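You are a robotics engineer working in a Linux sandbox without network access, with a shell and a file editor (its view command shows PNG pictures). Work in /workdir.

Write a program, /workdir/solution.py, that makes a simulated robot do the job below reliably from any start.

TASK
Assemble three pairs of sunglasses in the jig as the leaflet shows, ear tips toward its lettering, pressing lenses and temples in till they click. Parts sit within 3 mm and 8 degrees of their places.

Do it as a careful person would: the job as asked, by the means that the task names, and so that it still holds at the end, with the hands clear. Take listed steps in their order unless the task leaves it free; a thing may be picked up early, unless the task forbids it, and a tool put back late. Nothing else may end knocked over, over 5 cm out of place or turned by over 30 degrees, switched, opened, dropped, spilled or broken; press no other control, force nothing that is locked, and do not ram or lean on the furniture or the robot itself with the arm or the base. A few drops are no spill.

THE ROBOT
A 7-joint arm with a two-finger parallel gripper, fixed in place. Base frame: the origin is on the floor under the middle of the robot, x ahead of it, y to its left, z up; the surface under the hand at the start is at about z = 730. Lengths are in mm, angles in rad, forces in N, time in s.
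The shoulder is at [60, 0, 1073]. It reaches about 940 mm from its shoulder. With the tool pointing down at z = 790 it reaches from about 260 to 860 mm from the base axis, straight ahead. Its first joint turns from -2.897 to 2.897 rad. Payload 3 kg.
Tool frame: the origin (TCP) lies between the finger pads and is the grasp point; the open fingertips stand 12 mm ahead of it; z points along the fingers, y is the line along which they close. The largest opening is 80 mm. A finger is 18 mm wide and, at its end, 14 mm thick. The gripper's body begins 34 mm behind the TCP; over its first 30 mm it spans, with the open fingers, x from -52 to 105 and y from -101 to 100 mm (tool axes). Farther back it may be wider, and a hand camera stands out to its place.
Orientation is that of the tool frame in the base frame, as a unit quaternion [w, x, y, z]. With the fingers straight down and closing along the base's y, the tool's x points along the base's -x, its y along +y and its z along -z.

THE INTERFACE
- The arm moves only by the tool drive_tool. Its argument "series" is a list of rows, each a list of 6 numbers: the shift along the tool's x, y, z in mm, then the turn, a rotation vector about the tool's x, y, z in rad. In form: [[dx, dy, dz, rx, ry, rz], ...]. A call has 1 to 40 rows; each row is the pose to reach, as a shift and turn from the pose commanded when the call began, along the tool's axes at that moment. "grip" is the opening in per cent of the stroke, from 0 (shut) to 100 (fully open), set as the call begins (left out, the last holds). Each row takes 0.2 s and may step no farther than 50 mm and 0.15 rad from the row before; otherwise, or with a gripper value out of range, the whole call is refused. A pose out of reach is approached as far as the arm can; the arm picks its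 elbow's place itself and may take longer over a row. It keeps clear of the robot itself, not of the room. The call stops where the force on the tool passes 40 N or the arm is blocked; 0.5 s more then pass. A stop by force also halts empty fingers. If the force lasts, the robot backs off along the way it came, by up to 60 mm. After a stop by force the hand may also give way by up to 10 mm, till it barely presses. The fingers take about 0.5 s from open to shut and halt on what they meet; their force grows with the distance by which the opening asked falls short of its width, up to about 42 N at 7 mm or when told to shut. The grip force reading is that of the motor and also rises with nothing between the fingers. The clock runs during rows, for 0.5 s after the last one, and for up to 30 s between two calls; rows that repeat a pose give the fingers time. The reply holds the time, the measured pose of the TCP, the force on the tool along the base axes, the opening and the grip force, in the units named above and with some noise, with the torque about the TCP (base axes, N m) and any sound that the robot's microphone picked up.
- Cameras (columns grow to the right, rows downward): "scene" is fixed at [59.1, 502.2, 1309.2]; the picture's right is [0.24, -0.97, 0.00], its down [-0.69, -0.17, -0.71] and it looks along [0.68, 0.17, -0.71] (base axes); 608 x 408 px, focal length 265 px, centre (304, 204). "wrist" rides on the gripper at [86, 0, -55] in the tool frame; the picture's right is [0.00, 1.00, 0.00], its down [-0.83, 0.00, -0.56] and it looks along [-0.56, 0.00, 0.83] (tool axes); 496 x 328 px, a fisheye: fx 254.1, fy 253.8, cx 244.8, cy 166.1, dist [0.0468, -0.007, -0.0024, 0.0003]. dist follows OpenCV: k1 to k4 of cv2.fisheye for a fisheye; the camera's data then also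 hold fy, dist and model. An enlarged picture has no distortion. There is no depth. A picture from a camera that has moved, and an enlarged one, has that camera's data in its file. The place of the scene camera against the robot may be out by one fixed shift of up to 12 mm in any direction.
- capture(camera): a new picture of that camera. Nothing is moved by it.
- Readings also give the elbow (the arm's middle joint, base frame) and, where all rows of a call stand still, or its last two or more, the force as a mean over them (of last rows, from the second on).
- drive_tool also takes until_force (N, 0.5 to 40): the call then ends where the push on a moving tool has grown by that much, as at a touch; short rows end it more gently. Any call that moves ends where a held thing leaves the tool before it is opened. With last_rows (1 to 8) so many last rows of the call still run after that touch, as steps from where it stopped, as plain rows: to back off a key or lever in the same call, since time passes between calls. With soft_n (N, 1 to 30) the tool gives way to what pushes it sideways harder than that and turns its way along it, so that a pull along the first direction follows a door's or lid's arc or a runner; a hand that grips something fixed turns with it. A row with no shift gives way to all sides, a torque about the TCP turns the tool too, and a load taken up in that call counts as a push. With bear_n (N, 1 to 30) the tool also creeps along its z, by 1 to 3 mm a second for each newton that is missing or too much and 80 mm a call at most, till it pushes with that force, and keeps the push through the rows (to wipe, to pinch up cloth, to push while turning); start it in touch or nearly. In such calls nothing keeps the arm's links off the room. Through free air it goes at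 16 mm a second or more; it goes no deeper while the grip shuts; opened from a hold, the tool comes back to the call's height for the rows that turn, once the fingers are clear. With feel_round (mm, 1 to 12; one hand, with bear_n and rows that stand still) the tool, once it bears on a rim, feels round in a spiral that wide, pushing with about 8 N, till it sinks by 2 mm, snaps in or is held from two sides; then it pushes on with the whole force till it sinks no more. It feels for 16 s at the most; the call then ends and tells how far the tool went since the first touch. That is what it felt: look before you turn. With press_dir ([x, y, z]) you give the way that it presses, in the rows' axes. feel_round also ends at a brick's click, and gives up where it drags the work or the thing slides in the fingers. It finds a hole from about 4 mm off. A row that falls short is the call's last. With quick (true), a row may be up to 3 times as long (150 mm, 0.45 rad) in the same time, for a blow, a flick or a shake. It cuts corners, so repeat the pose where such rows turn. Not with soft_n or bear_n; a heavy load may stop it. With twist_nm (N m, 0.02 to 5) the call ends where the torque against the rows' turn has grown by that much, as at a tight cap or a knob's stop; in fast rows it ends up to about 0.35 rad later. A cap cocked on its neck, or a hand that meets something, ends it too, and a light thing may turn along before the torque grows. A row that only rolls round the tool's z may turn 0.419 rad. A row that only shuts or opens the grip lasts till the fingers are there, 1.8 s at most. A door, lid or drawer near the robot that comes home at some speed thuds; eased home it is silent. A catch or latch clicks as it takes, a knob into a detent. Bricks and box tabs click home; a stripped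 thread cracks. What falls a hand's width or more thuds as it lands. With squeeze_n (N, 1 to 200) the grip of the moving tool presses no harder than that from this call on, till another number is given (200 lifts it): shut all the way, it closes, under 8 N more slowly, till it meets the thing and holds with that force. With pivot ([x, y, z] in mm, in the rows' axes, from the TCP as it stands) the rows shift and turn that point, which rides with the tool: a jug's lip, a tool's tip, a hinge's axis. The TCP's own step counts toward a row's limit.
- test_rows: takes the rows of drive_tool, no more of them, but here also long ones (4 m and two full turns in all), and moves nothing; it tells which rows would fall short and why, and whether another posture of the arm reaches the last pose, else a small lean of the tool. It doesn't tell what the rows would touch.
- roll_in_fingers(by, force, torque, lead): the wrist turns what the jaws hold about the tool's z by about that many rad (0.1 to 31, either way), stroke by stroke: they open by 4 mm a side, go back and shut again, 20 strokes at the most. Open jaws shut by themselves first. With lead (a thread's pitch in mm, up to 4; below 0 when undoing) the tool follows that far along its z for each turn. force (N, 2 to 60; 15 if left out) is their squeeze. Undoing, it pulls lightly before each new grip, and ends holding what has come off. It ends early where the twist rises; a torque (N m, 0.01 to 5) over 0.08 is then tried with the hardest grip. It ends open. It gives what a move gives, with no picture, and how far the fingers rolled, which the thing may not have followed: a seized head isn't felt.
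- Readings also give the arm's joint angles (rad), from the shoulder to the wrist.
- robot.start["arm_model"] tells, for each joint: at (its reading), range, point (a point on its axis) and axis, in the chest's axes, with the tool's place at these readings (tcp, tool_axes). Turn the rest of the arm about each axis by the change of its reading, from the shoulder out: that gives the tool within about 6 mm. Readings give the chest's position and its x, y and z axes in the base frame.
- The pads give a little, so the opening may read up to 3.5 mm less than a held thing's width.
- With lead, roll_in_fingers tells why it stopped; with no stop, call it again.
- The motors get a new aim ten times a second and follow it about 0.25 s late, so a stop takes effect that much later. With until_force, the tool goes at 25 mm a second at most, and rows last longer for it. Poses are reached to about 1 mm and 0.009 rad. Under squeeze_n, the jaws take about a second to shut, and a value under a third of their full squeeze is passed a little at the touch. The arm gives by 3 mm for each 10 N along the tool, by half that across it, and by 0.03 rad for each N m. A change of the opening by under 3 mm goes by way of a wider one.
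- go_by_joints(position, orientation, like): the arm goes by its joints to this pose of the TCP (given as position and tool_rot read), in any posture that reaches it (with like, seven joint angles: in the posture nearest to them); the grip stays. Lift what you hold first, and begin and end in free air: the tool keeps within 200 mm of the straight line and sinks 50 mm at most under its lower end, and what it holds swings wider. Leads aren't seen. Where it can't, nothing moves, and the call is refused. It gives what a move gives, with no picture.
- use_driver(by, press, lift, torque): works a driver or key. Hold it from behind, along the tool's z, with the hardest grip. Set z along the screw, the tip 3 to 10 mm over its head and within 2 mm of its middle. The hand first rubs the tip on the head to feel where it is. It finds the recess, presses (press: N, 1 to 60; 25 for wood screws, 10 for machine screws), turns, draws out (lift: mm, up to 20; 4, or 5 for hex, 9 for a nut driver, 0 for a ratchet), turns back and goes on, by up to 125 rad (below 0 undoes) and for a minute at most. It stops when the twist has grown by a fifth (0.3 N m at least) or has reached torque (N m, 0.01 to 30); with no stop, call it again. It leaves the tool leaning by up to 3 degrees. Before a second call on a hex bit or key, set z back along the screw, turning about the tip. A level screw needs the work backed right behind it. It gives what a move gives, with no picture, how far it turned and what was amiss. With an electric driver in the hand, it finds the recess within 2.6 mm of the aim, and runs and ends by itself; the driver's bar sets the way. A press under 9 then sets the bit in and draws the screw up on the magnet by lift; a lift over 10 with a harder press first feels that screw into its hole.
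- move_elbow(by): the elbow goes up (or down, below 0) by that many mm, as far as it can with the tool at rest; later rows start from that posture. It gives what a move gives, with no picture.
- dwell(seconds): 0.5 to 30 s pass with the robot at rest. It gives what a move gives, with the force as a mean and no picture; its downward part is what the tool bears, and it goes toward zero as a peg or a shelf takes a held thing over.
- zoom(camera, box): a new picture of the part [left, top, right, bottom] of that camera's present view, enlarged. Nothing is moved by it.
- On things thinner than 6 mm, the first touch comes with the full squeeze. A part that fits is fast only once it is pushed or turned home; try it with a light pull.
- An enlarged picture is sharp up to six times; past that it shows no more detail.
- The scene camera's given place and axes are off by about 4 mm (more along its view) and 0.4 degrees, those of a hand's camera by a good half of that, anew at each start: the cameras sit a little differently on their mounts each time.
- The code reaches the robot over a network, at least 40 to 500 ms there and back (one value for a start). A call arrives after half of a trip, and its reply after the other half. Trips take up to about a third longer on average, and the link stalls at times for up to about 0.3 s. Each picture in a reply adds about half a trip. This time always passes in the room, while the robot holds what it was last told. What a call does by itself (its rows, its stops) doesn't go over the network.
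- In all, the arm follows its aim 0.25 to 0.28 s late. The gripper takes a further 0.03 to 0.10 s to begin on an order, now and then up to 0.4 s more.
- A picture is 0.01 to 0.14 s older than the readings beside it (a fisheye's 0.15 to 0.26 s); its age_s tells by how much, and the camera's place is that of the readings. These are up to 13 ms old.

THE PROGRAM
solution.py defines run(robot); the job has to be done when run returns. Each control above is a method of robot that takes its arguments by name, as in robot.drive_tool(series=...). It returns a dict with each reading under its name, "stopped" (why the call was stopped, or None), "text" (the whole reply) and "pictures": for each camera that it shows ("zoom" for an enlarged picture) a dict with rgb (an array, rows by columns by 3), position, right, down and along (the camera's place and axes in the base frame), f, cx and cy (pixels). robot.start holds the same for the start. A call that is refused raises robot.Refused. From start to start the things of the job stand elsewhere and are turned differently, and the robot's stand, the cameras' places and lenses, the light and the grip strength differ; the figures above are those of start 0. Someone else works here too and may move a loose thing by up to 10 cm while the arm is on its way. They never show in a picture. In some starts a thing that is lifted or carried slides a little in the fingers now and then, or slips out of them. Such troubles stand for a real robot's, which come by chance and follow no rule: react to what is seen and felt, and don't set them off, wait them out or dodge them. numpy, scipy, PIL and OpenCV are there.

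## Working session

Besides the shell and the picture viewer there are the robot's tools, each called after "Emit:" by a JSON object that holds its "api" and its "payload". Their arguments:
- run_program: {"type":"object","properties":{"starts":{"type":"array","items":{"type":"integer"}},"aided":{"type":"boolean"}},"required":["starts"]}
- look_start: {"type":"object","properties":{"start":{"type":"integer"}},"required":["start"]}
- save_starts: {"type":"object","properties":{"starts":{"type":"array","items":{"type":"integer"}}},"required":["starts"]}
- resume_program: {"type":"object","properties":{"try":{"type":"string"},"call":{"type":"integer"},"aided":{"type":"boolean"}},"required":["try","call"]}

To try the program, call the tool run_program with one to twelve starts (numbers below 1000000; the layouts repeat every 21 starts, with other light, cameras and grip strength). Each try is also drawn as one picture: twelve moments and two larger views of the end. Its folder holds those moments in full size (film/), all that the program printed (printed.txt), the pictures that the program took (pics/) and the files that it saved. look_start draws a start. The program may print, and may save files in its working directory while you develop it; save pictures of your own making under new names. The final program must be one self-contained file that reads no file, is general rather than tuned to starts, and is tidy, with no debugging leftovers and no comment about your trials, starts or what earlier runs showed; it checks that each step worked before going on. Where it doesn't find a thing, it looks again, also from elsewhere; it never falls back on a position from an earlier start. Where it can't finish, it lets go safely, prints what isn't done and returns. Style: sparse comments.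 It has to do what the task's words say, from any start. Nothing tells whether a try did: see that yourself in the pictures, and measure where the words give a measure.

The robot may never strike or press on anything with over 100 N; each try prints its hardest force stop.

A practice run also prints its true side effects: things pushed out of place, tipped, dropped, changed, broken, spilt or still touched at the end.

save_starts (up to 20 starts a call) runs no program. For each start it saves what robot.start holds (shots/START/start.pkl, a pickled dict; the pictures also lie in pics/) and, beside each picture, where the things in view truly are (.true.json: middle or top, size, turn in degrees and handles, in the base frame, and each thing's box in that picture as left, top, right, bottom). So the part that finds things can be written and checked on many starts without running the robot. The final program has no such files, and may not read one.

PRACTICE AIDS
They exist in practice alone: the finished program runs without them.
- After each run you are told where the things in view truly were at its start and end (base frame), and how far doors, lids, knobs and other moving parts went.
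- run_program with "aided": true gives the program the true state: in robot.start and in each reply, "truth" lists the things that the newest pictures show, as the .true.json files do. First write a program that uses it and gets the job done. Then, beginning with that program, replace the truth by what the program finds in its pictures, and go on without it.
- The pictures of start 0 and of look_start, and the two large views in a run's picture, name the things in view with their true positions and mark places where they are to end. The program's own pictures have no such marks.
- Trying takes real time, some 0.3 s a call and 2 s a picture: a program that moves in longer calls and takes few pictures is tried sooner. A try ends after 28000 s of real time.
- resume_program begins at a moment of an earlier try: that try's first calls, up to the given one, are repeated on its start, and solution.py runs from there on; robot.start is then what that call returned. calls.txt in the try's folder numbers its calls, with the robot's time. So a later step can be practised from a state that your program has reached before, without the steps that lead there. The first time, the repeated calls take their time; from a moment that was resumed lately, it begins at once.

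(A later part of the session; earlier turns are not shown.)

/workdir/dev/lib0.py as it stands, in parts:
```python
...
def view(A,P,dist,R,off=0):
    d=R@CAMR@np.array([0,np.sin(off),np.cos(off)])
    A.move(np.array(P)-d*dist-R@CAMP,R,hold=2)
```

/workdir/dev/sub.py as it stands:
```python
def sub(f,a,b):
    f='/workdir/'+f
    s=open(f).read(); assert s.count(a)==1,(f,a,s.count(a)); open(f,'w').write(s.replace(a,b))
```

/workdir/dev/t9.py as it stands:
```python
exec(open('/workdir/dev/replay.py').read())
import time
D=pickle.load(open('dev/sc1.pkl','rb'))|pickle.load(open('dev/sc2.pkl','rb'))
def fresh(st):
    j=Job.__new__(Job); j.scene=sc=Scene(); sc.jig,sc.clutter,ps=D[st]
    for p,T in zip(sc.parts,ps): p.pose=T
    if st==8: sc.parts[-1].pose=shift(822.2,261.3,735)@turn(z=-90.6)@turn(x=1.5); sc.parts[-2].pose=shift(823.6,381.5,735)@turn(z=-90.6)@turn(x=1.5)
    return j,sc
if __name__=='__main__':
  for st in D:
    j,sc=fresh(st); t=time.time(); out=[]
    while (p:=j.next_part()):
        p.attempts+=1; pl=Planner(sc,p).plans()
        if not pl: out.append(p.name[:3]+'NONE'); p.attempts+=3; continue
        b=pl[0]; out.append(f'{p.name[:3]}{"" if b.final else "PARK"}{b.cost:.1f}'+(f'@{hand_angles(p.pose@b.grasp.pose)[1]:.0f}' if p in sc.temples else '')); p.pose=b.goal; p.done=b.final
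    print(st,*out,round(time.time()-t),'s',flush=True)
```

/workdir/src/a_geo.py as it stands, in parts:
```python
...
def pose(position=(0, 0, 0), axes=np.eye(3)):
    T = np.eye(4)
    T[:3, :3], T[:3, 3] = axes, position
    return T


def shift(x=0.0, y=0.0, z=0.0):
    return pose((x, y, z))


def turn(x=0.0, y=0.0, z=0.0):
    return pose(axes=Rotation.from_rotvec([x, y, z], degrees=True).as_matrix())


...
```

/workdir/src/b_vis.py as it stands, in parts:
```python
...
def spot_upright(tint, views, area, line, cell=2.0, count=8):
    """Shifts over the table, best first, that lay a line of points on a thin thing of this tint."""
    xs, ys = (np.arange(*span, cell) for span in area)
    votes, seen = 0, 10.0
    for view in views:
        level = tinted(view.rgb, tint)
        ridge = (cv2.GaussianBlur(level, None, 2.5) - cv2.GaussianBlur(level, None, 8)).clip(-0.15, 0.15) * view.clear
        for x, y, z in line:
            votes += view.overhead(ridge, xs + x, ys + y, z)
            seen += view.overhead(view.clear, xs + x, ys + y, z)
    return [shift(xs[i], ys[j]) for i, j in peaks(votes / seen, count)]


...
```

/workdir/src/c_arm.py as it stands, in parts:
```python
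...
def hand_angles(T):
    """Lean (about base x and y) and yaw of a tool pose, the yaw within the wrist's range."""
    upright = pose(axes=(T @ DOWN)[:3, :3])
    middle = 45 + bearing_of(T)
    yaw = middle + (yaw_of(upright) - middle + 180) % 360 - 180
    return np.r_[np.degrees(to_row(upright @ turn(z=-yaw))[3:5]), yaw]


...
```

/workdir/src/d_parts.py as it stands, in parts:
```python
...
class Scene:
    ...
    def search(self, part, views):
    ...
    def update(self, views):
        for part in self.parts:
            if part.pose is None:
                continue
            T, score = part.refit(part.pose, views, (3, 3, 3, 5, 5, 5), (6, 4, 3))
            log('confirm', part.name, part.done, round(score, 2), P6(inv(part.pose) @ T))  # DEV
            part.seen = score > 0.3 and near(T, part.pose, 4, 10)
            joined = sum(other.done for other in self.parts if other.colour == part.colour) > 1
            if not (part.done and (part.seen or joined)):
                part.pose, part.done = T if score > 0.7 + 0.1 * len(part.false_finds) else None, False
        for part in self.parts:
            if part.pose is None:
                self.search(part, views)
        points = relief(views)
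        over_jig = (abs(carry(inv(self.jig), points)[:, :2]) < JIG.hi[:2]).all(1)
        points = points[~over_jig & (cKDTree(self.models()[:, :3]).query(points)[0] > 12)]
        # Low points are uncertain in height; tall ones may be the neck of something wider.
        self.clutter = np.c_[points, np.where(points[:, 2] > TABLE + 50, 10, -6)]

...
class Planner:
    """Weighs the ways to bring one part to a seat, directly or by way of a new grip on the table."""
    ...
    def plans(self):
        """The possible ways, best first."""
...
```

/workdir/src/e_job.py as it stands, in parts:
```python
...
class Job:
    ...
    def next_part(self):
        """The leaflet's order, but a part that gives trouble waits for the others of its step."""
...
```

```bash
cd /workdir; python - <<'E'
exec(open('/workdir/dev/sub.py').read())
sub('src/b_vis.py','''        ridge = (cv2.GaussianBlur(level, None, 2.5) - cv2.GaussianBlur(level, None, 8)).clip(-0.15, 0.15) * view.clear''','''        ridge = cv2.GaussianBlur(level, None, 2.5) - cv2.GaussianBlur(level, None, 8)
        ridge *= view.clear / np.hypot(ridge, 0.15)''')
sub('src/d_parts.py','''        for part in self.parts:
            if part.pose is None:
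                self.search(part, views)
''','''        # Coloured parts look dark too, so they are found before the black ones.
        for group in (self.frames.values(), self.lenses, self.temples):
            for part in reversed(group):
                if part.pose is None:
                    self.search(part, views)
''')
E
export OMP_NUM_THREADS=1 OPENBLAS_NUM_THREADS=1; cat > dev/t10.py <<'E'
__name__='x'; exec(open('/workdir/dev/t9.py').read())
for st in (2,3,14):
    j,sc=fresh(st); print(st,sc.jig[1,3])
    while (p:=j.next_part()):
        p.attempts+=1
        if p in sc.temples:
            keep=p.pose; out=[]
            for f in p.faces:
                t=time.time()
                p.pose=shift(585,sc.jig[1,3]-60,730)@turn(z=80)@f; p.pose=shift(380,sc.jig[1,3]-60,730)@turn(z=170)@f; s=''
                for _ in range(3):
                    pl=Planner(sc,p).plans()
                    if not pl: s+=' NONE'; break
                    b=pl[0]; s+=f' {"seat" if b.final else "park"}{b.cost:.1f} {np.round(hand_angles(p.pose@b.grasp.pose)).astype(int)}>{np.round(hand_angles(b.goal@b.grasp.pose)).astype(int)} y{b.goal[1,3]-sc.jig[1,3]:.0f}'; p.pose=b.goal
                    if b.final: break
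                print('  ',p.name[:3],s,round(time.time()-t),flush=True)
            p.pose=keep
        b=Planner(sc,p).plans()[0]; p.pose=b.goal; p.done=b.final
E
python dev/t10.py
```

```text
2 275.49
   bla  NONE 4
   bla  NONE 4
   bla  NONE 5
   bla  park2.0 [  0   0 170]>[ 0  0 90] y-70 seat0.5 [-22 -17 -52]>[ 65 -21 -67] y111 5
   red  seat0.7 [-21 -19 -48]>[-65 -21  67] y-69 0
   red  park2.0 [  0   0 170]>[ 0  0 90] y-70 seat0.5 [-22 -17 -52]>[ 65 -21 -67] y69 5
   red  seat1.4 [-21 -19 -48]>[-65 -21  67] y69 4
   red  NONE 5
   blu  seat0.7 [-21 -19 -48]>[-65 -21  67] y-249 0
   blu  park2.0 [  0   0 170]>[ 0  0 90] y-190 seat0.5 [-22 -17 -52]>[ 65 -21 -67] y-111 6
   blu  seat7.4 [-21 -19 -48]>[-65 -21  67] y-249 6
   blu  park2.0 [  0   0 170]>[ 0  0 90] y-190 seat0.6 [-22 -17 -52]>[ 65 -21 -67] y-249 6
3 175.57
   bla  NONE 3
   bla  NONE 3
   bla  NONE 4
   bla  park2.0 [  0   0 170]>[ 0  0 90] y-70 seat0.5 [-22 -17 -52]>[ 65 -21 -67] y111 3
   red  NONE 3
   red  park2.0 [  0   0 170]>[ 0  0 90] y-70 seat0.5 [-22 -17 -52]>[ 65 -21 -67] y69 4
   red  NONE 4
   red  park2.0 [  0   0 170]>[ 0  0 90] y-70 seat0.5 [-22 -17 -52]>[ 65 -21 -67] y-69 4
   blu  NONE 4
   blu  park2.0 [  0   0 170]>[ 0  0 90] y-70 seat0.5 [-22 -17 -52]>[ 65 -21 -67] y-111 4
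   blu  NONE 4
   blu  park2.0 [  0   0 170]>[ 0  0 90] y-70 seat0.6 [-22 -17 -52]>[ 65 -21 -67] y-249 5
14 125.09
   bla  NONE 4
   bla  NONE 4
   bla  NONE 5
   bla  park2.1 [  0   0 170]>[ 0  0 90] y-70 seat0.5 [-22 -17 -52]>[ 65 -21 -67] y111 6
   red  NONE 6
   red  park2.1 [  0   0 170]>[ 0  0 90] y-70 seat0.5 [-22 -17 -52]>[ 65 -21 -67] y69 6
   red  NONE 6
   red  park2.1 [  0   0 170]>[ 0  0 90] y-70 seat0.5 [-22 -17 -52]>[ 65 -21 -67] y-69 6
   blu  NONE 6
   blu  park2.1 [  0   0 170]>[ 0  0 90] y-70 seat0.5 [-22 -17 -52]>[ 65 -21 -67] y-111 7
   blu  NONE 6
   blu  park2.2 [  0   0 170]>[ 0  0 90] y-70 seat0.7 [-22 -17 -52]>[ 65 -21 -67] y-249 7
```

```bash
cd /workdir && ls && wc -l src/*.py && cat dev/build.sh && cat dev/hook.py
```

```text
__pycache__
dev
pics
runs
shots
solution.py
src
start0
view
  167 src/a_geo.py
  253 src/b_vis.py
  152 src/c_arm.py
  338 src/d_parts.py
  330 src/e_job.py
 1240 total
#!/bin/bash
# build.sh dev [maxfail] | final
cd /workdir
if [ "$1" = final ]; then cat src/*.py | grep -v '# DEV' > solution.py; else (cat src/*.py; echo "MAXFAIL=${2:-99}"; cat $3 dev/hook.py) > solution.py; fi
python -m py_compile solution.py

# ---- dev hook
import pickle as _pk, time as _tm
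class _Spy:
    def __init__(s, r):
        s.r = r; s.start = r.start; s.Refused = r.Refused; s.n = 0; s.f = open('trace.txt', 'w'); s.last = r.start; s.truth = r.start.get('truth')
        _pk.dump({k: v for k, v in r.start.items()}, open('start.pkl', 'wb'))
    def __getattr__(s, name):
        def call(**kw):
            s.n += 1
            try: r = getattr(s.r, name)(**kw)
            except s.r.Refused as e:
                print(s.n, name, 'REFUSED', e, file=s.f, flush=True); raise
            s.truth = r.get('truth')
            if name == 'zoom':
                z = dict(r['pictures']['zoom']); z['rgb'] = cv2.imencode('.jpg', z['rgb'], [1, 97, cv2.IMWRITE_JPEG_SAMPLING_FACTOR, cv2.IMWRITE_JPEG_SAMPLING_FACTOR_444])[1]
                with open('views.pkl', 'ab') as g: _pk.dump(dict(z, n=s.n, w=s.last['gripper_width'], truth=r.get('truth')), g)
                print(s.n, 'zoom', file=s.f, flush=True)
            elif 'position' in r:
                s.last = r
                ex = [l for l in r['text'].split('\n') if l.split(':')[0] not in ('clock', 'position', 'tool_rot', 'ft_force', 'wrist_torque', 'gripper_width', 'gripper_force', 'joint angles', 'elbow', 'chest position', 'chest axes', "joints allow a turn about the tool's z of")]
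                a = {k: (round(v, 1) if isinstance(v, float) else v) for k, v in kw.items() if k not in ('series', 'like', 'orientation', 'position')}
                tgt = np.round(kw['series'][-1][:3], 1).tolist() + [len(kw['series'])] if 'series' in kw else np.round(kw.get('position', 0), 1).tolist()
                print(s.n, name[:5], tgt, a or '', '->', r['position'], 'F', r['ft_force'], 'w', r['gripper_width'], r['gripper_force'], 't', r["clock"], [e[:45] for e in ex if not e.startswith(("mean f","stops so"))] or '', file=s.f, flush=True)
            return r
        return call
def log(*a): print('#', *a, file=SPY.f, flush=True)
def P6(T): return np.round(T[:3, 3], 2).tolist(), np.round(Rotation.from_matrix(T[:3, :3]).as_euler('ZYX', degrees=True), 2).tolist()
def truth(name): return [(t['centre'], t['yaw'], t['tilt'], t['foot_top_z']) for t in SPY.truth or [] if name in t['name']]
class _Abort(Exception): pass
_troubles = [0]
def count_trouble():
    _troubles[0] += 1
    if _troubles[0] > MAXFAIL: raise _Abort
_run = run
def run(robot):
    global SPY
    SPY = _Spy(robot); t = _tm.process_time(); w = _tm.time()
    try: _run(SPY)
    except _Abort: print('aborted')
    log('cpu', _tm.process_time() - t, 'wall', _tm.time() - w)
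```

```bash
cd /workdir && cat src/a_geo.py src/b_vis.py
```

```text
"""Assemble three pairs of sunglasses: frame fronts into the jig, then lenses, then temples."""
from collections import namedtuple
from itertools import chain, product

import cv2
import numpy as np
from numpy.linalg import inv, norm
from scipy.ndimage import gaussian_filter1d, maximum_filter
from scipy.spatial import cKDTree
from scipy.spatial.transform import Rotation

# Part axes: x along the frame's width, y away from the jig's lettering, z up. Angles in degrees.
TABLE = 730.0
JIG_HEIGHT, LANE = 12.0, 85.0
STATIONS = {"black": (-180, 6.2, 0), "red": (0, 6.2, 0), "blue": (180, 6.2, 0)}
RIMS = {"black": (26, 21, 3.2), "red": (24, 24, 2.0), "blue": (26, 18, 2.2)}
LENS_TINTS = {"black": "green", "red": "grey", "blue": "orange"}
EYE, RIM_WALL, RIM_TOP, LEDGE = 34.5, 3.2, 4.8, 1.5
HINGE = np.array([68.7, 9.0, 13.0])
LENS_THICK, POST_TOP = 4.0, 22.0
TEMPLE_THICK, PEG, RACK_FLOOR = 3.8, 7.0, 6.0
# Cuts across a temple, from its foot up: y and z of the inner edge, then of the outer edge.
TEMPLE_CUTS = np.array([[-3.9, 7.3, 3.9, 7.3], [-3.35, 40, 3.35, 40], [-2.4, 95.5, 2.4, 95.5],
                        [-5.6, 105, -0.4, 107.9], [-12.9, 117.9, -7.3, 122], [-21.2, 128.4, -16.9, 134.4],
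                        [-24.5, 132.6, -23.5, 137.1]])
FINGERTIP, APPROACH = 12.3, 45.0
SHOULDER = np.array([60.0, 0.0, 1073.0])
DOWN = np.diag([-1.0, 1.0, -1.0, 1.0])


# ---------------------------------------------------------------- poses

def pose(position=(0, 0, 0), axes=np.eye(3)):
    T = np.eye(4)
    T[:3, :3], T[:3, 3] = axes, position
    return T


def shift(x=0.0, y=0.0, z=0.0):
    return pose((x, y, z))


def turn(x=0.0, y=0.0, z=0.0):
    return pose(axes=Rotation.from_rotvec([x, y, z], degrees=True).as_matrix())


def from_row(row):
    return pose(row[:3], Rotation.from_rotvec(row[3:]).as_matrix())


def to_row(T):
    return np.r_[T[:3, 3], Rotation.from_matrix(T[:3, :3]).as_rotvec()]


def carry(T, points):
    return np.asarray(points, float) @ T[:3, :3].T + T[:3, 3]


def apart(A, B):
    """Distance and angle between two poses."""
    row = to_row(inv(A) @ B)
    return norm(row[:3]), np.degrees(norm(row[3:]))


def near(A, B, distance, angle):
    d, a = apart(A, B)
    return d <= distance and a <= angle


def yaw_of(T):
    return np.degrees(np.arctan2(T[1, 0] - T[0, 1], T[0, 0] + T[1, 1]))


def tilt_of(T):
    return np.degrees(np.arccos(np.clip(T[2, 2], -1, 1)))


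def headings(span, step):
    return [turn(z=angle) for angle in np.arange(0, span, step)]


# ---------------------------------------------------------------- shapes

class Shape:
    """A union of convex pieces, the tint that sets it off, and a span of heights left out of its outline."""

    def __init__(self, pieces, tint, hidden=(0, 0)):
        self.points = np.vstack(pieces)
        self.cuts = np.cumsum([len(p) for p in pieces])[:-1]
        self.tint, self.hidden = tint, hidden
        tops_first = self.points[np.argsort(-self.points[:, 2])]
        self.sparse = tops_first[np.unique(tops_first // 3, axis=0, return_index=True)[1]]
        self.lo, self.hi = self.points.min(0), self.points.max(0)
        self.middle, self.radius = (self.lo + self.hi) / 2, (self.hi - self.lo).max() / 2

    def fill(self, pixels, size):
        mask = np.zeros(size, np.uint8)
        fixed = np.round(pixels.clip(-3e4, 3e4) * 16).astype(np.int32)
        for piece in np.split(fixed, self.cuts):
            cv2.fillConvexPoly(mask, cv2.convexHull(piece), 1, shift=4)
        return mask


def loft(a, b, count=12):
    return np.linspace(a, b, count).reshape(-1, 3)


def block(lo, hi, count=6):
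    corners = np.stack(np.meshgrid(*zip(lo, hi), indexing="ij"), -1).astype(float)
    return np.vstack([loft(corners.take(0, k), corners.take(1, k), count) for k in range(3)])


def contour(colour, grow, z):
    a, b, n = RIMS[colour]
    t = np.linspace(0, 2 * np.pi, 48, endpoint=False)
    r = (abs(np.cos(t)) ** n + abs(np.sin(t)) ** n) ** (-1 / n)
    return np.c_[(a + grow) * r * np.cos(t), (b + grow) * r * np.sin(t), np.full(48, z)]


def ring(colour, profile):
    loops = np.array([contour(colour, *p) for p in profile])
    return [loops[:, [i - 1, i]].reshape(-1, 3) for i in range(loops.shape[1])]


def frame_shape(colour, glazed):
    wall = [(0, 0), (RIM_WALL - 0.9, 0), (RIM_WALL, 0.9), (RIM_WALL, RIM_TOP - 0.6),
            (RIM_WALL - 0.6, RIM_TOP), (0.5, RIM_TOP), (0, RIM_TOP - 0.5)]
    ledge = [(0, 0), (-1.7, 0), (-2, 0.3), (-2, LEDGE), (0, LEDGE)]
    half = [piece + [EYE, 0, 0] for piece in ring(colour, wall) + ring(colour, ledge)]
    a = RIMS[colour][0]
    half += [block(HINGE - [3.75, 5.35, 13], HINGE + [3.75, 5.35, -0.2]),
             block((EYE + a - 1, 6.4, 0), (HINGE[0], 11.6, 4.2)),
             block((0, 5.1, 0), (EYE - a, 10.4, 4.1))]
    if glazed:
        half.append(np.vstack([contour(colour, 1, z) for z in (0, RIM_TOP)]) + [EYE, 0, 0])
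    return Shape(half + [p * [-1, 1, 1] for p in half], colour)


def lens_shape(colour):
    profile = [(-1.3, 0), (-0.5, 0.9), (-0.5, LENS_THICK)]
    return Shape([np.vstack([contour(colour, *p) for p in profile])], LENS_TINTS[colour])


def temple_shape(colour, hidden=(0, 0)):
    cuts = []
    for inner, outer in TEMPLE_CUTS.reshape(-1, 2, 2):
        cuts.append([[side * (TEMPLE_THICK / 2 - inset), *(inner + t * (outer - inner))]
                     for side in (-1, 1) for t, inset in ((0, 0.45), (0.07, 0), (0.93, 0), (1, 0.45))])
    return Shape([loft(a, b, 20) for a, b in zip(cuts, cuts[1:])], colour, hidden)


def pin_shape():
    pins = [((73, 3, -1), (79, 15, 5)), ((66.5, -3, -1), (72.5, 3, 5)), ((66.5, 15, -1), (72.5, 21, 5))]
    half = [np.vstack([block(lo + cut, hi - cut, 3) for cut in 0.8 * (1 - np.eye(3))]) for lo, hi in pins]
    return Shape(half + [p * [-1, 1, 1] for p in half], "black")


def finger_shape(opening):
    y = opening / 2
    root = np.array([[x, y + d, -9] for x in (-10, 10) for d in (8, 15.5)])
    half = [block((-9.5, y - 0.3, -10), (9.5, y + 14.5, 12)), loft(root, root * [1.2, 1, 1] + [0, 24, -26], 2)]
    return Shape(half + [p * [1, -1, 1] for p in half] + [block((-30, -100, -60), (28, 100, -35))], None)


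PINS = pin_shape()
JIG = Shape([block((-274.8, -39.8, -12), (274.8, 39.8, -0.3), 200)], "white", (-20, -1))


# ---------------------------------------------------------------- pictures

def tinted(rgb, tint):
    """A measure that rises from the background to a part of this tint, whatever the light."""
    r, g, b = np.moveaxis(np.log(rgb + 12), -1, 0)
    if tint == "red":
        return r - g - (g - b).clip(0)
    if tint == "black":
        return -np.maximum(r, b)
    if tint == "grey":
        return b - 2 * g - 2 * abs(r - g)
    return {"blue": b - r, "green": 2 * (g - r), "orange": r - b, "white": b}[tint]


def camera_pose(picture):
    axes = np.array([picture["right"], picture["down"], picture["along"]]).T
    return pose(picture["position"], Rotation.from_matrix(axes).as_matrix())


class Mount:
    """The wrist camera in the tool frame: as given, and the measured error of that."""

    def __init__(self, given):
        self.given, self.error = given, np.eye(4)


class View:
    """An enlarged wrist picture."""

    def __init__(self, picture, mount, opening):
        self.rgb = np.asarray(picture["rgb"], np.float32)
        self.size = np.array(self.rgb.shape[1::-1])
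        self.f, self.centre = picture["f"], np.array([picture["cx"], picture["cy"]]) - 0.5
        self.given, self.mount = camera_pose(picture), mount
        self.tool = self.given @ inv(mount.given)
        fingers = finger_shape(opening)
        self.clear = 1 - fingers.fill(self.project(carry(self.tool, fingers.points)), self.rgb.shape[:2])
        self.clear[:3] = self.clear[-3:] = self.clear[:, :3] = self.clear[:, -3:] = 0

    @property
    def camera(self):
        return self.given @ self.mount.error

    def project(self, points):
        q = carry(inv(self.camera), points)
        return self.centre + self.f * q[..., :2] / q[..., 2:].clip(1)

    def ground(self, pixels=None, z=TABLE):
        """Where the rays through some pixels, or through the middle, reach a height."""
        offsets = np.zeros((1, 2)) if pixels is None else pixels - self.centre
        rays = np.c_[offsets / self.f, np.ones(len(offsets))] @ self.camera[:3, :3].T
        return self.camera[:3, 3] + rays * ((z - self.camera[2, 3]) / rays[:, 2])[:, None]

    def homography(self, z, scale):
        (cx, cy), f = self.centre * scale, self.f * scale
        return [[f, 0, cx], [0, f, cy], [0, 0, 1]] @ (inv(self.camera) @ shift(z=z))[:3, [0, 1, 3]]

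    def overhead(self, image, xs, ys, z):
        """An image of this view laid on a level grid."""
        cells = [[0, xs[1] - xs[0], xs[0]], [ys[1] - ys[0], 0, ys[0]], [0, 0, 1]]
        return cv2.warpPerspective(image, self.homography(z, 1) @ cells, (len(ys), len(xs)),
                                   flags=cv2.INTER_LINEAR | cv2.WARP_INVERSE_MAP, borderMode=cv2.BORDER_REPLICATE)

    def sample(self, image, points):
        u, v = np.round(self.project(points)).clip(0, self.size - 1).astype(int).T
        return image[v, u]

    def shows(self, points):
        return self.sample(self.clear, points).all()

    def outline(self, shape, T):
        """Visible silhouette of a shape: points in its own frame, and outward normals in the picture."""
        M = inv(self.camera) @ T
        uv = self.project(carry(T, shape.points))
        lo, hi = np.maximum(uv.min(0) - 3, -5), np.minimum(uv.max(0) + 3, self.size + 5)
        fine, loops = 4, []
        if (hi - lo).min() > 8:
            mask = shape.fill((uv - lo) * fine, ((hi - lo) * fine).astype(int)[::-1])
            loops = cv2.findContours(mask, cv2.RETR_LIST, cv2.CHAIN_APPROX_NONE)[0]
            loops = [c[:, 0].astype(float) for c in loops if len(c) > 60]
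        if not loops:
            return np.zeros((0, 3)), np.zeros((0, 2))
        at = np.vstack([gaussian_filter1d(c, 3, 0, mode="wrap")[::4 * fine] for c in loops]) / fine + lo
        way = np.vstack([gaussian_filter1d(c, 6, 0, order=1, mode="wrap")[::4 * fine] for c in loops])
        u, v = np.round(at).astype(int).clip(0, self.size - 1).T
        at, way = at[self.clear[v, u] > 0], way[self.clear[v, u] > 0]
        depth = carry(M, shape.points)[cKDTree(uv).query(at)[1], 2:]
        points = carry(inv(M), np.c_[(at - self.centre) / self.f * depth, depth])
        normals = way[:, ::-1] * [-1, 1] / (norm(way, axis=1, keepdims=True) + 1e-9)
        shown = (points[:, 2] <= shape.hidden[0]) | (points[:, 2] >= shape.hidden[1])
        return points[shown], normals[shown]

    def edges(self, at, normals, tint, reach):
        """Distance in pixels along each normal to the best edge, and that edge's weight."""
        s = np.arange(-reach - 4, reach + 4.1, 0.5)
        across = normals[:, ::-1] * [-1, 1]
        lines = [((at + k * across)[:, None] + s[:, None] * normals[:, None]).astype(np.float32) for k in (-1, 0, 1)]
        rgb = np.mean([cv2.remap(self.rgb, p, None, cv2.INTER_LINEAR, borderMode=cv2.BORDER_REPLICATE)
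                       for p in lines], 0)
        fall = -2 * gaussian_filter1d(tinted(rgb, tint), 2, 1, order=1)
        step = norm(gaussian_filter1d(rgb, 1.6, 1, order=1), axis=2)
        merit = np.sqrt(fall.clip(0) * step) * np.exp(-0.5 * (s / reach) ** 2) * (abs(s) <= reach)
        k, i = np.arange(len(at)), merit.argmax(1).clip(4, len(s) - 5)
        weight = (fall[k, i] / 0.04).clip(0, 1)
        i += step[k[:, None], i[:, None] + np.arange(-2, 3)].argmax(1) - 2
        a, b, c = step[k, i - 1], step[k, i], step[k, i + 1]
        return s[i] + 0.25 * ((a - c) / np.minimum(a - 2 * b + c, -1e-6)).clip(-1, 1), weight


def mismatch(view, shape, T, reach):
    """Edge offsets and weights of a posed shape, with their slopes in part pose and camera pose."""
    points, normals = view.outline(shape, T)
    if not len(points):
        return np.zeros(0), np.zeros(0), np.zeros((0, 6)), np.zeros((0, 6))
    offset, weight = view.edges(view.project(carry(T, points)), normals, shape.tint, reach)
    M = inv(view.camera) @ T
    q = carry(M, points)
    g = view.f / q[:, 2:] * np.c_[normals, -(normals * q[:, :2]).sum(1) / q[:, 2]]
    h = g @ M[:3, :3]
    return offset, weight, np.c_[h, np.cross(points, h)], -np.c_[g, np.cross(q, g)]


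def robust_step(J, offset, weight, reach, drift, slack):
    prior, step = 1 / slack ** 2, np.zeros(J.shape[1])
    for _ in range(5):
        w = weight / (1 + ((J @ step - offset) / (reach / 4)) ** 2) / reach ** 2
        step = np.linalg.solve(J.T @ (J * w[:, None]) + np.diag(prior), J.T @ (w * offset) - prior * drift)
    return step


def in_radians(slack):
    return np.r_[slack[:3], np.radians(slack[3:])]


def fit(shape, guess, views, slack, reaches=(20, 12, 7, 4, 3, 3)):
    """Pose that lays the shape's outline on the pictures' edges, and the share of it that matches."""
    T, slack = guess, in_radians(slack)
    for reach in reaches:
        offset, weight, J, _ = map(np.concatenate, zip(*(mismatch(v, shape, T, reach) for v in views)))
        if len(offset) < 15:
            return T, 0.0
        step = robust_step(J, offset, weight, reach, to_row(inv(guess) @ T), slack)
        T = T @ from_row(step)
    return T, match(shape, T, views)


def match(shape, T, views, fewest=15):
    offset, weight, J, _ = map(np.concatenate, zip(*(mismatch(v, shape, T, 6) for v in views)))
    if len(offset) < fewest:
        return 0.0
    allowed = 0.8 + 0.25 * norm(J[:, :3], axis=1)
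    return float(np.mean(weight * np.exp(-0.5 * (offset / allowed) ** 4)))


def calibrate(mount, sightings):
    """Refine the camera mount from parts (shape, pose, slack, views) seen from several sides."""
    guesses = [s[1] for s in sightings]
    poses = list(guesses)
    slack = np.concatenate([in_radians((3, 3, 3, 0.3, 0.3, 0.3))] + [in_radians(s[2]) for s in sightings])
    for reach in (25, 25, 15, 10, 6, 4, 3, 3):
        rows = []
        for k, (shape, _, _, views) in enumerate(sightings):
            for view in views:
                offset, weight, by_part, by_camera = mismatch(view, shape, poses[k], reach)
                J = np.zeros((len(offset), len(slack)))
                J[:, :6], J[:, 6 * k + 6:6 * k + 12] = by_camera, by_part
                rows.append((J, offset, weight))
        drift = np.concatenate([to_row(mount.error)] + [to_row(inv(g) @ T) for g, T in zip(guesses, poses)])
        step = robust_step(*map(np.concatenate, zip(*rows)), reach, drift, slack).reshape(-1, 6)
        mount.error = mount.error @ from_row(step[0])
        poses = [T @ from_row(s) for T, s in zip(poses, step[1:])]
    return poses


def peaks(score, count):
    tops = np.argwhere((score == maximum_filter(score, 12)) & (score > 0))
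    return tops[np.argsort(-score[tuple(tops.T)])[:count]]


def spot(shape, views, area, z, lies, cell=2.0, count=3):
    """Rough poses, best first, at which the shape may lie at height z in one of the given attitudes."""
    xs, ys = (np.arange(*span, cell) for span in area)
    flow, seen = 0, 0
    for view in views:
        rgb, shown = view.overhead(view.rgb, xs, ys, z), view.overhead(view.clear, xs, ys, z)
        slope = np.array(np.gradient(cv2.GaussianBlur(tinted(rgb, shape.tint), None, 1.0)))
        flow, seen = flow + slope * shown / (norm(slope, axis=0) + 0.04), seen + shown
    flow /= np.maximum(seen, 1)
    inflow = -(np.gradient(flow[0], axis=0) + np.gradient(flow[1], axis=1)).astype(np.float32)
    best, which = np.full(inflow.shape, -1.0), np.zeros(inflow.shape, int)
    for k, lie in enumerate(lies):
        flat = carry(lie, shape.points - shape.middle)[:, :2] / cell
        half = abs(flat).max(0).astype(int) + 4
        fine = shape.fill((flat + half + 0.5)[:, ::-1] * 4 - 0.5, 4 * (2 * half + 1)).astype(np.float32)
        stamp = cv2.GaussianBlur(cv2.resize(fine, None, fx=0.25, fy=0.25, interpolation=cv2.INTER_AREA), None, 0.7)
        stamp /= np.hypot(*np.gradient(stamp)).sum()
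        score = cv2.filter2D(inflow, -1, stamp, borderType=cv2.BORDER_CONSTANT)
        which[score > best] = k
        best = np.maximum(best, score)
    return [shift(xs[i], ys[j], z) @ lies[which[i, j]] @ pose(-shape.middle) for i, j in peaks(best, count)]


def spot_upright(tint, views, area, line, cell=2.0, count=8):
    """Shifts over the table, best first, that lay a line of points on a thin thing of this tint."""
    xs, ys = (np.arange(*span, cell) for span in area)
    votes, seen = 0, 10.0
    for view in views:
        level = tinted(view.rgb, tint)
        ridge = cv2.GaussianBlur(level, None, 2.5) - cv2.GaussianBlur(level, None, 8)
        ridge *= view.clear / np.hypot(ridge, 0.15)
        for x, y, z in line:
            votes += view.overhead(ridge, xs + x, ys + y, z)
            seen += view.overhead(view.clear, xs + x, ys + y, z)
    return [shift(xs[i], ys[j]) for i, j in peaks(votes / seen, count)]


def relief(views):
    """Points on whatever stands above the table, found by matching the views plane by plane."""
    heights = np.arange(TABLE - 12, TABLE + 160, 4)
    details = []
    for view in views:
        level = cv2.pyrDown(np.log(view.rgb + 12))
        detail = level - cv2.GaussianBlur(level, None, 3)
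        details.append(np.where(view.clear[::2, ::2, None], detail, np.nan))
    mix, points = np.ones((1, 3)), []
    for view, detail in zip(views, details):
        texture = cv2.blur(cv2.transform(np.nan_to_num(abs(detail)), mix), (7, 7))
        others = sorted(zip(views, details), key=lambda o: norm(o[0].ground() - view.ground()))[1:7]
        costs = []
        for z in heights:
            back, total, count = inv(view.homography(z, 0.5)), 0.8, 1.0
            for other, its_detail in others:
                warped = cv2.warpPerspective(its_detail, other.homography(z, 0.5) @ back, texture.shape[::-1],
                                             flags=cv2.INTER_LINEAR | cv2.WARP_INVERSE_MAP, borderValue=np.nan)
                gap = cv2.transform(cv2.absdiff(warped, detail), mix)
                gap = cv2.sepFilter2D(gap, -1, np.full(7, 1 / 7), np.full(7, 1 / 7)) / (texture + 0.01)
                shown = gap == gap
                total, count = total + np.fmin(gap, 1) * shown, count + shown.astype(np.float32)
            costs.append(total / count)
        costs = np.array(costs)
        best, least = costs.argmin(0), costs.min(0)
        rival = np.where(abs(np.arange(len(heights))[:, None, None] - best) > 3, costs, 1).min(0)
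        edge = abs(detail).sum(2) > np.maximum(texture, 0.15)
        # A straight edge can match a parallel one at a false height, so tall points must be corners.
        spread = cv2.cornerEigenValsAndVecs(np.nan_to_num(detail).sum(2), 7, 3)[..., :2]
        edge &= (spread.min(2) > 0.1 * spread.max(2)) | (heights[best] < TABLE + 40)
        v, u = np.nonzero(edge & (least < 0.66) & (least < rival - 0.15) & (heights[best] > TABLE + 6))
        points.append(view.ground(2 * np.c_[u, v], heights[best[v, u]]))
    source = np.repeat(np.arange(len(views)), [len(p) for p in points])
    points = np.vstack(points)
    confirmed = [cKDTree(points[source != k]).query(points[source == k], [3])[0][:, 0] < 5 for k in range(len(views))]
    return np.unique(np.round(points[np.concatenate(confirmed)] / [3, 3, 1]), axis=0) * [3, 3, 1]
```

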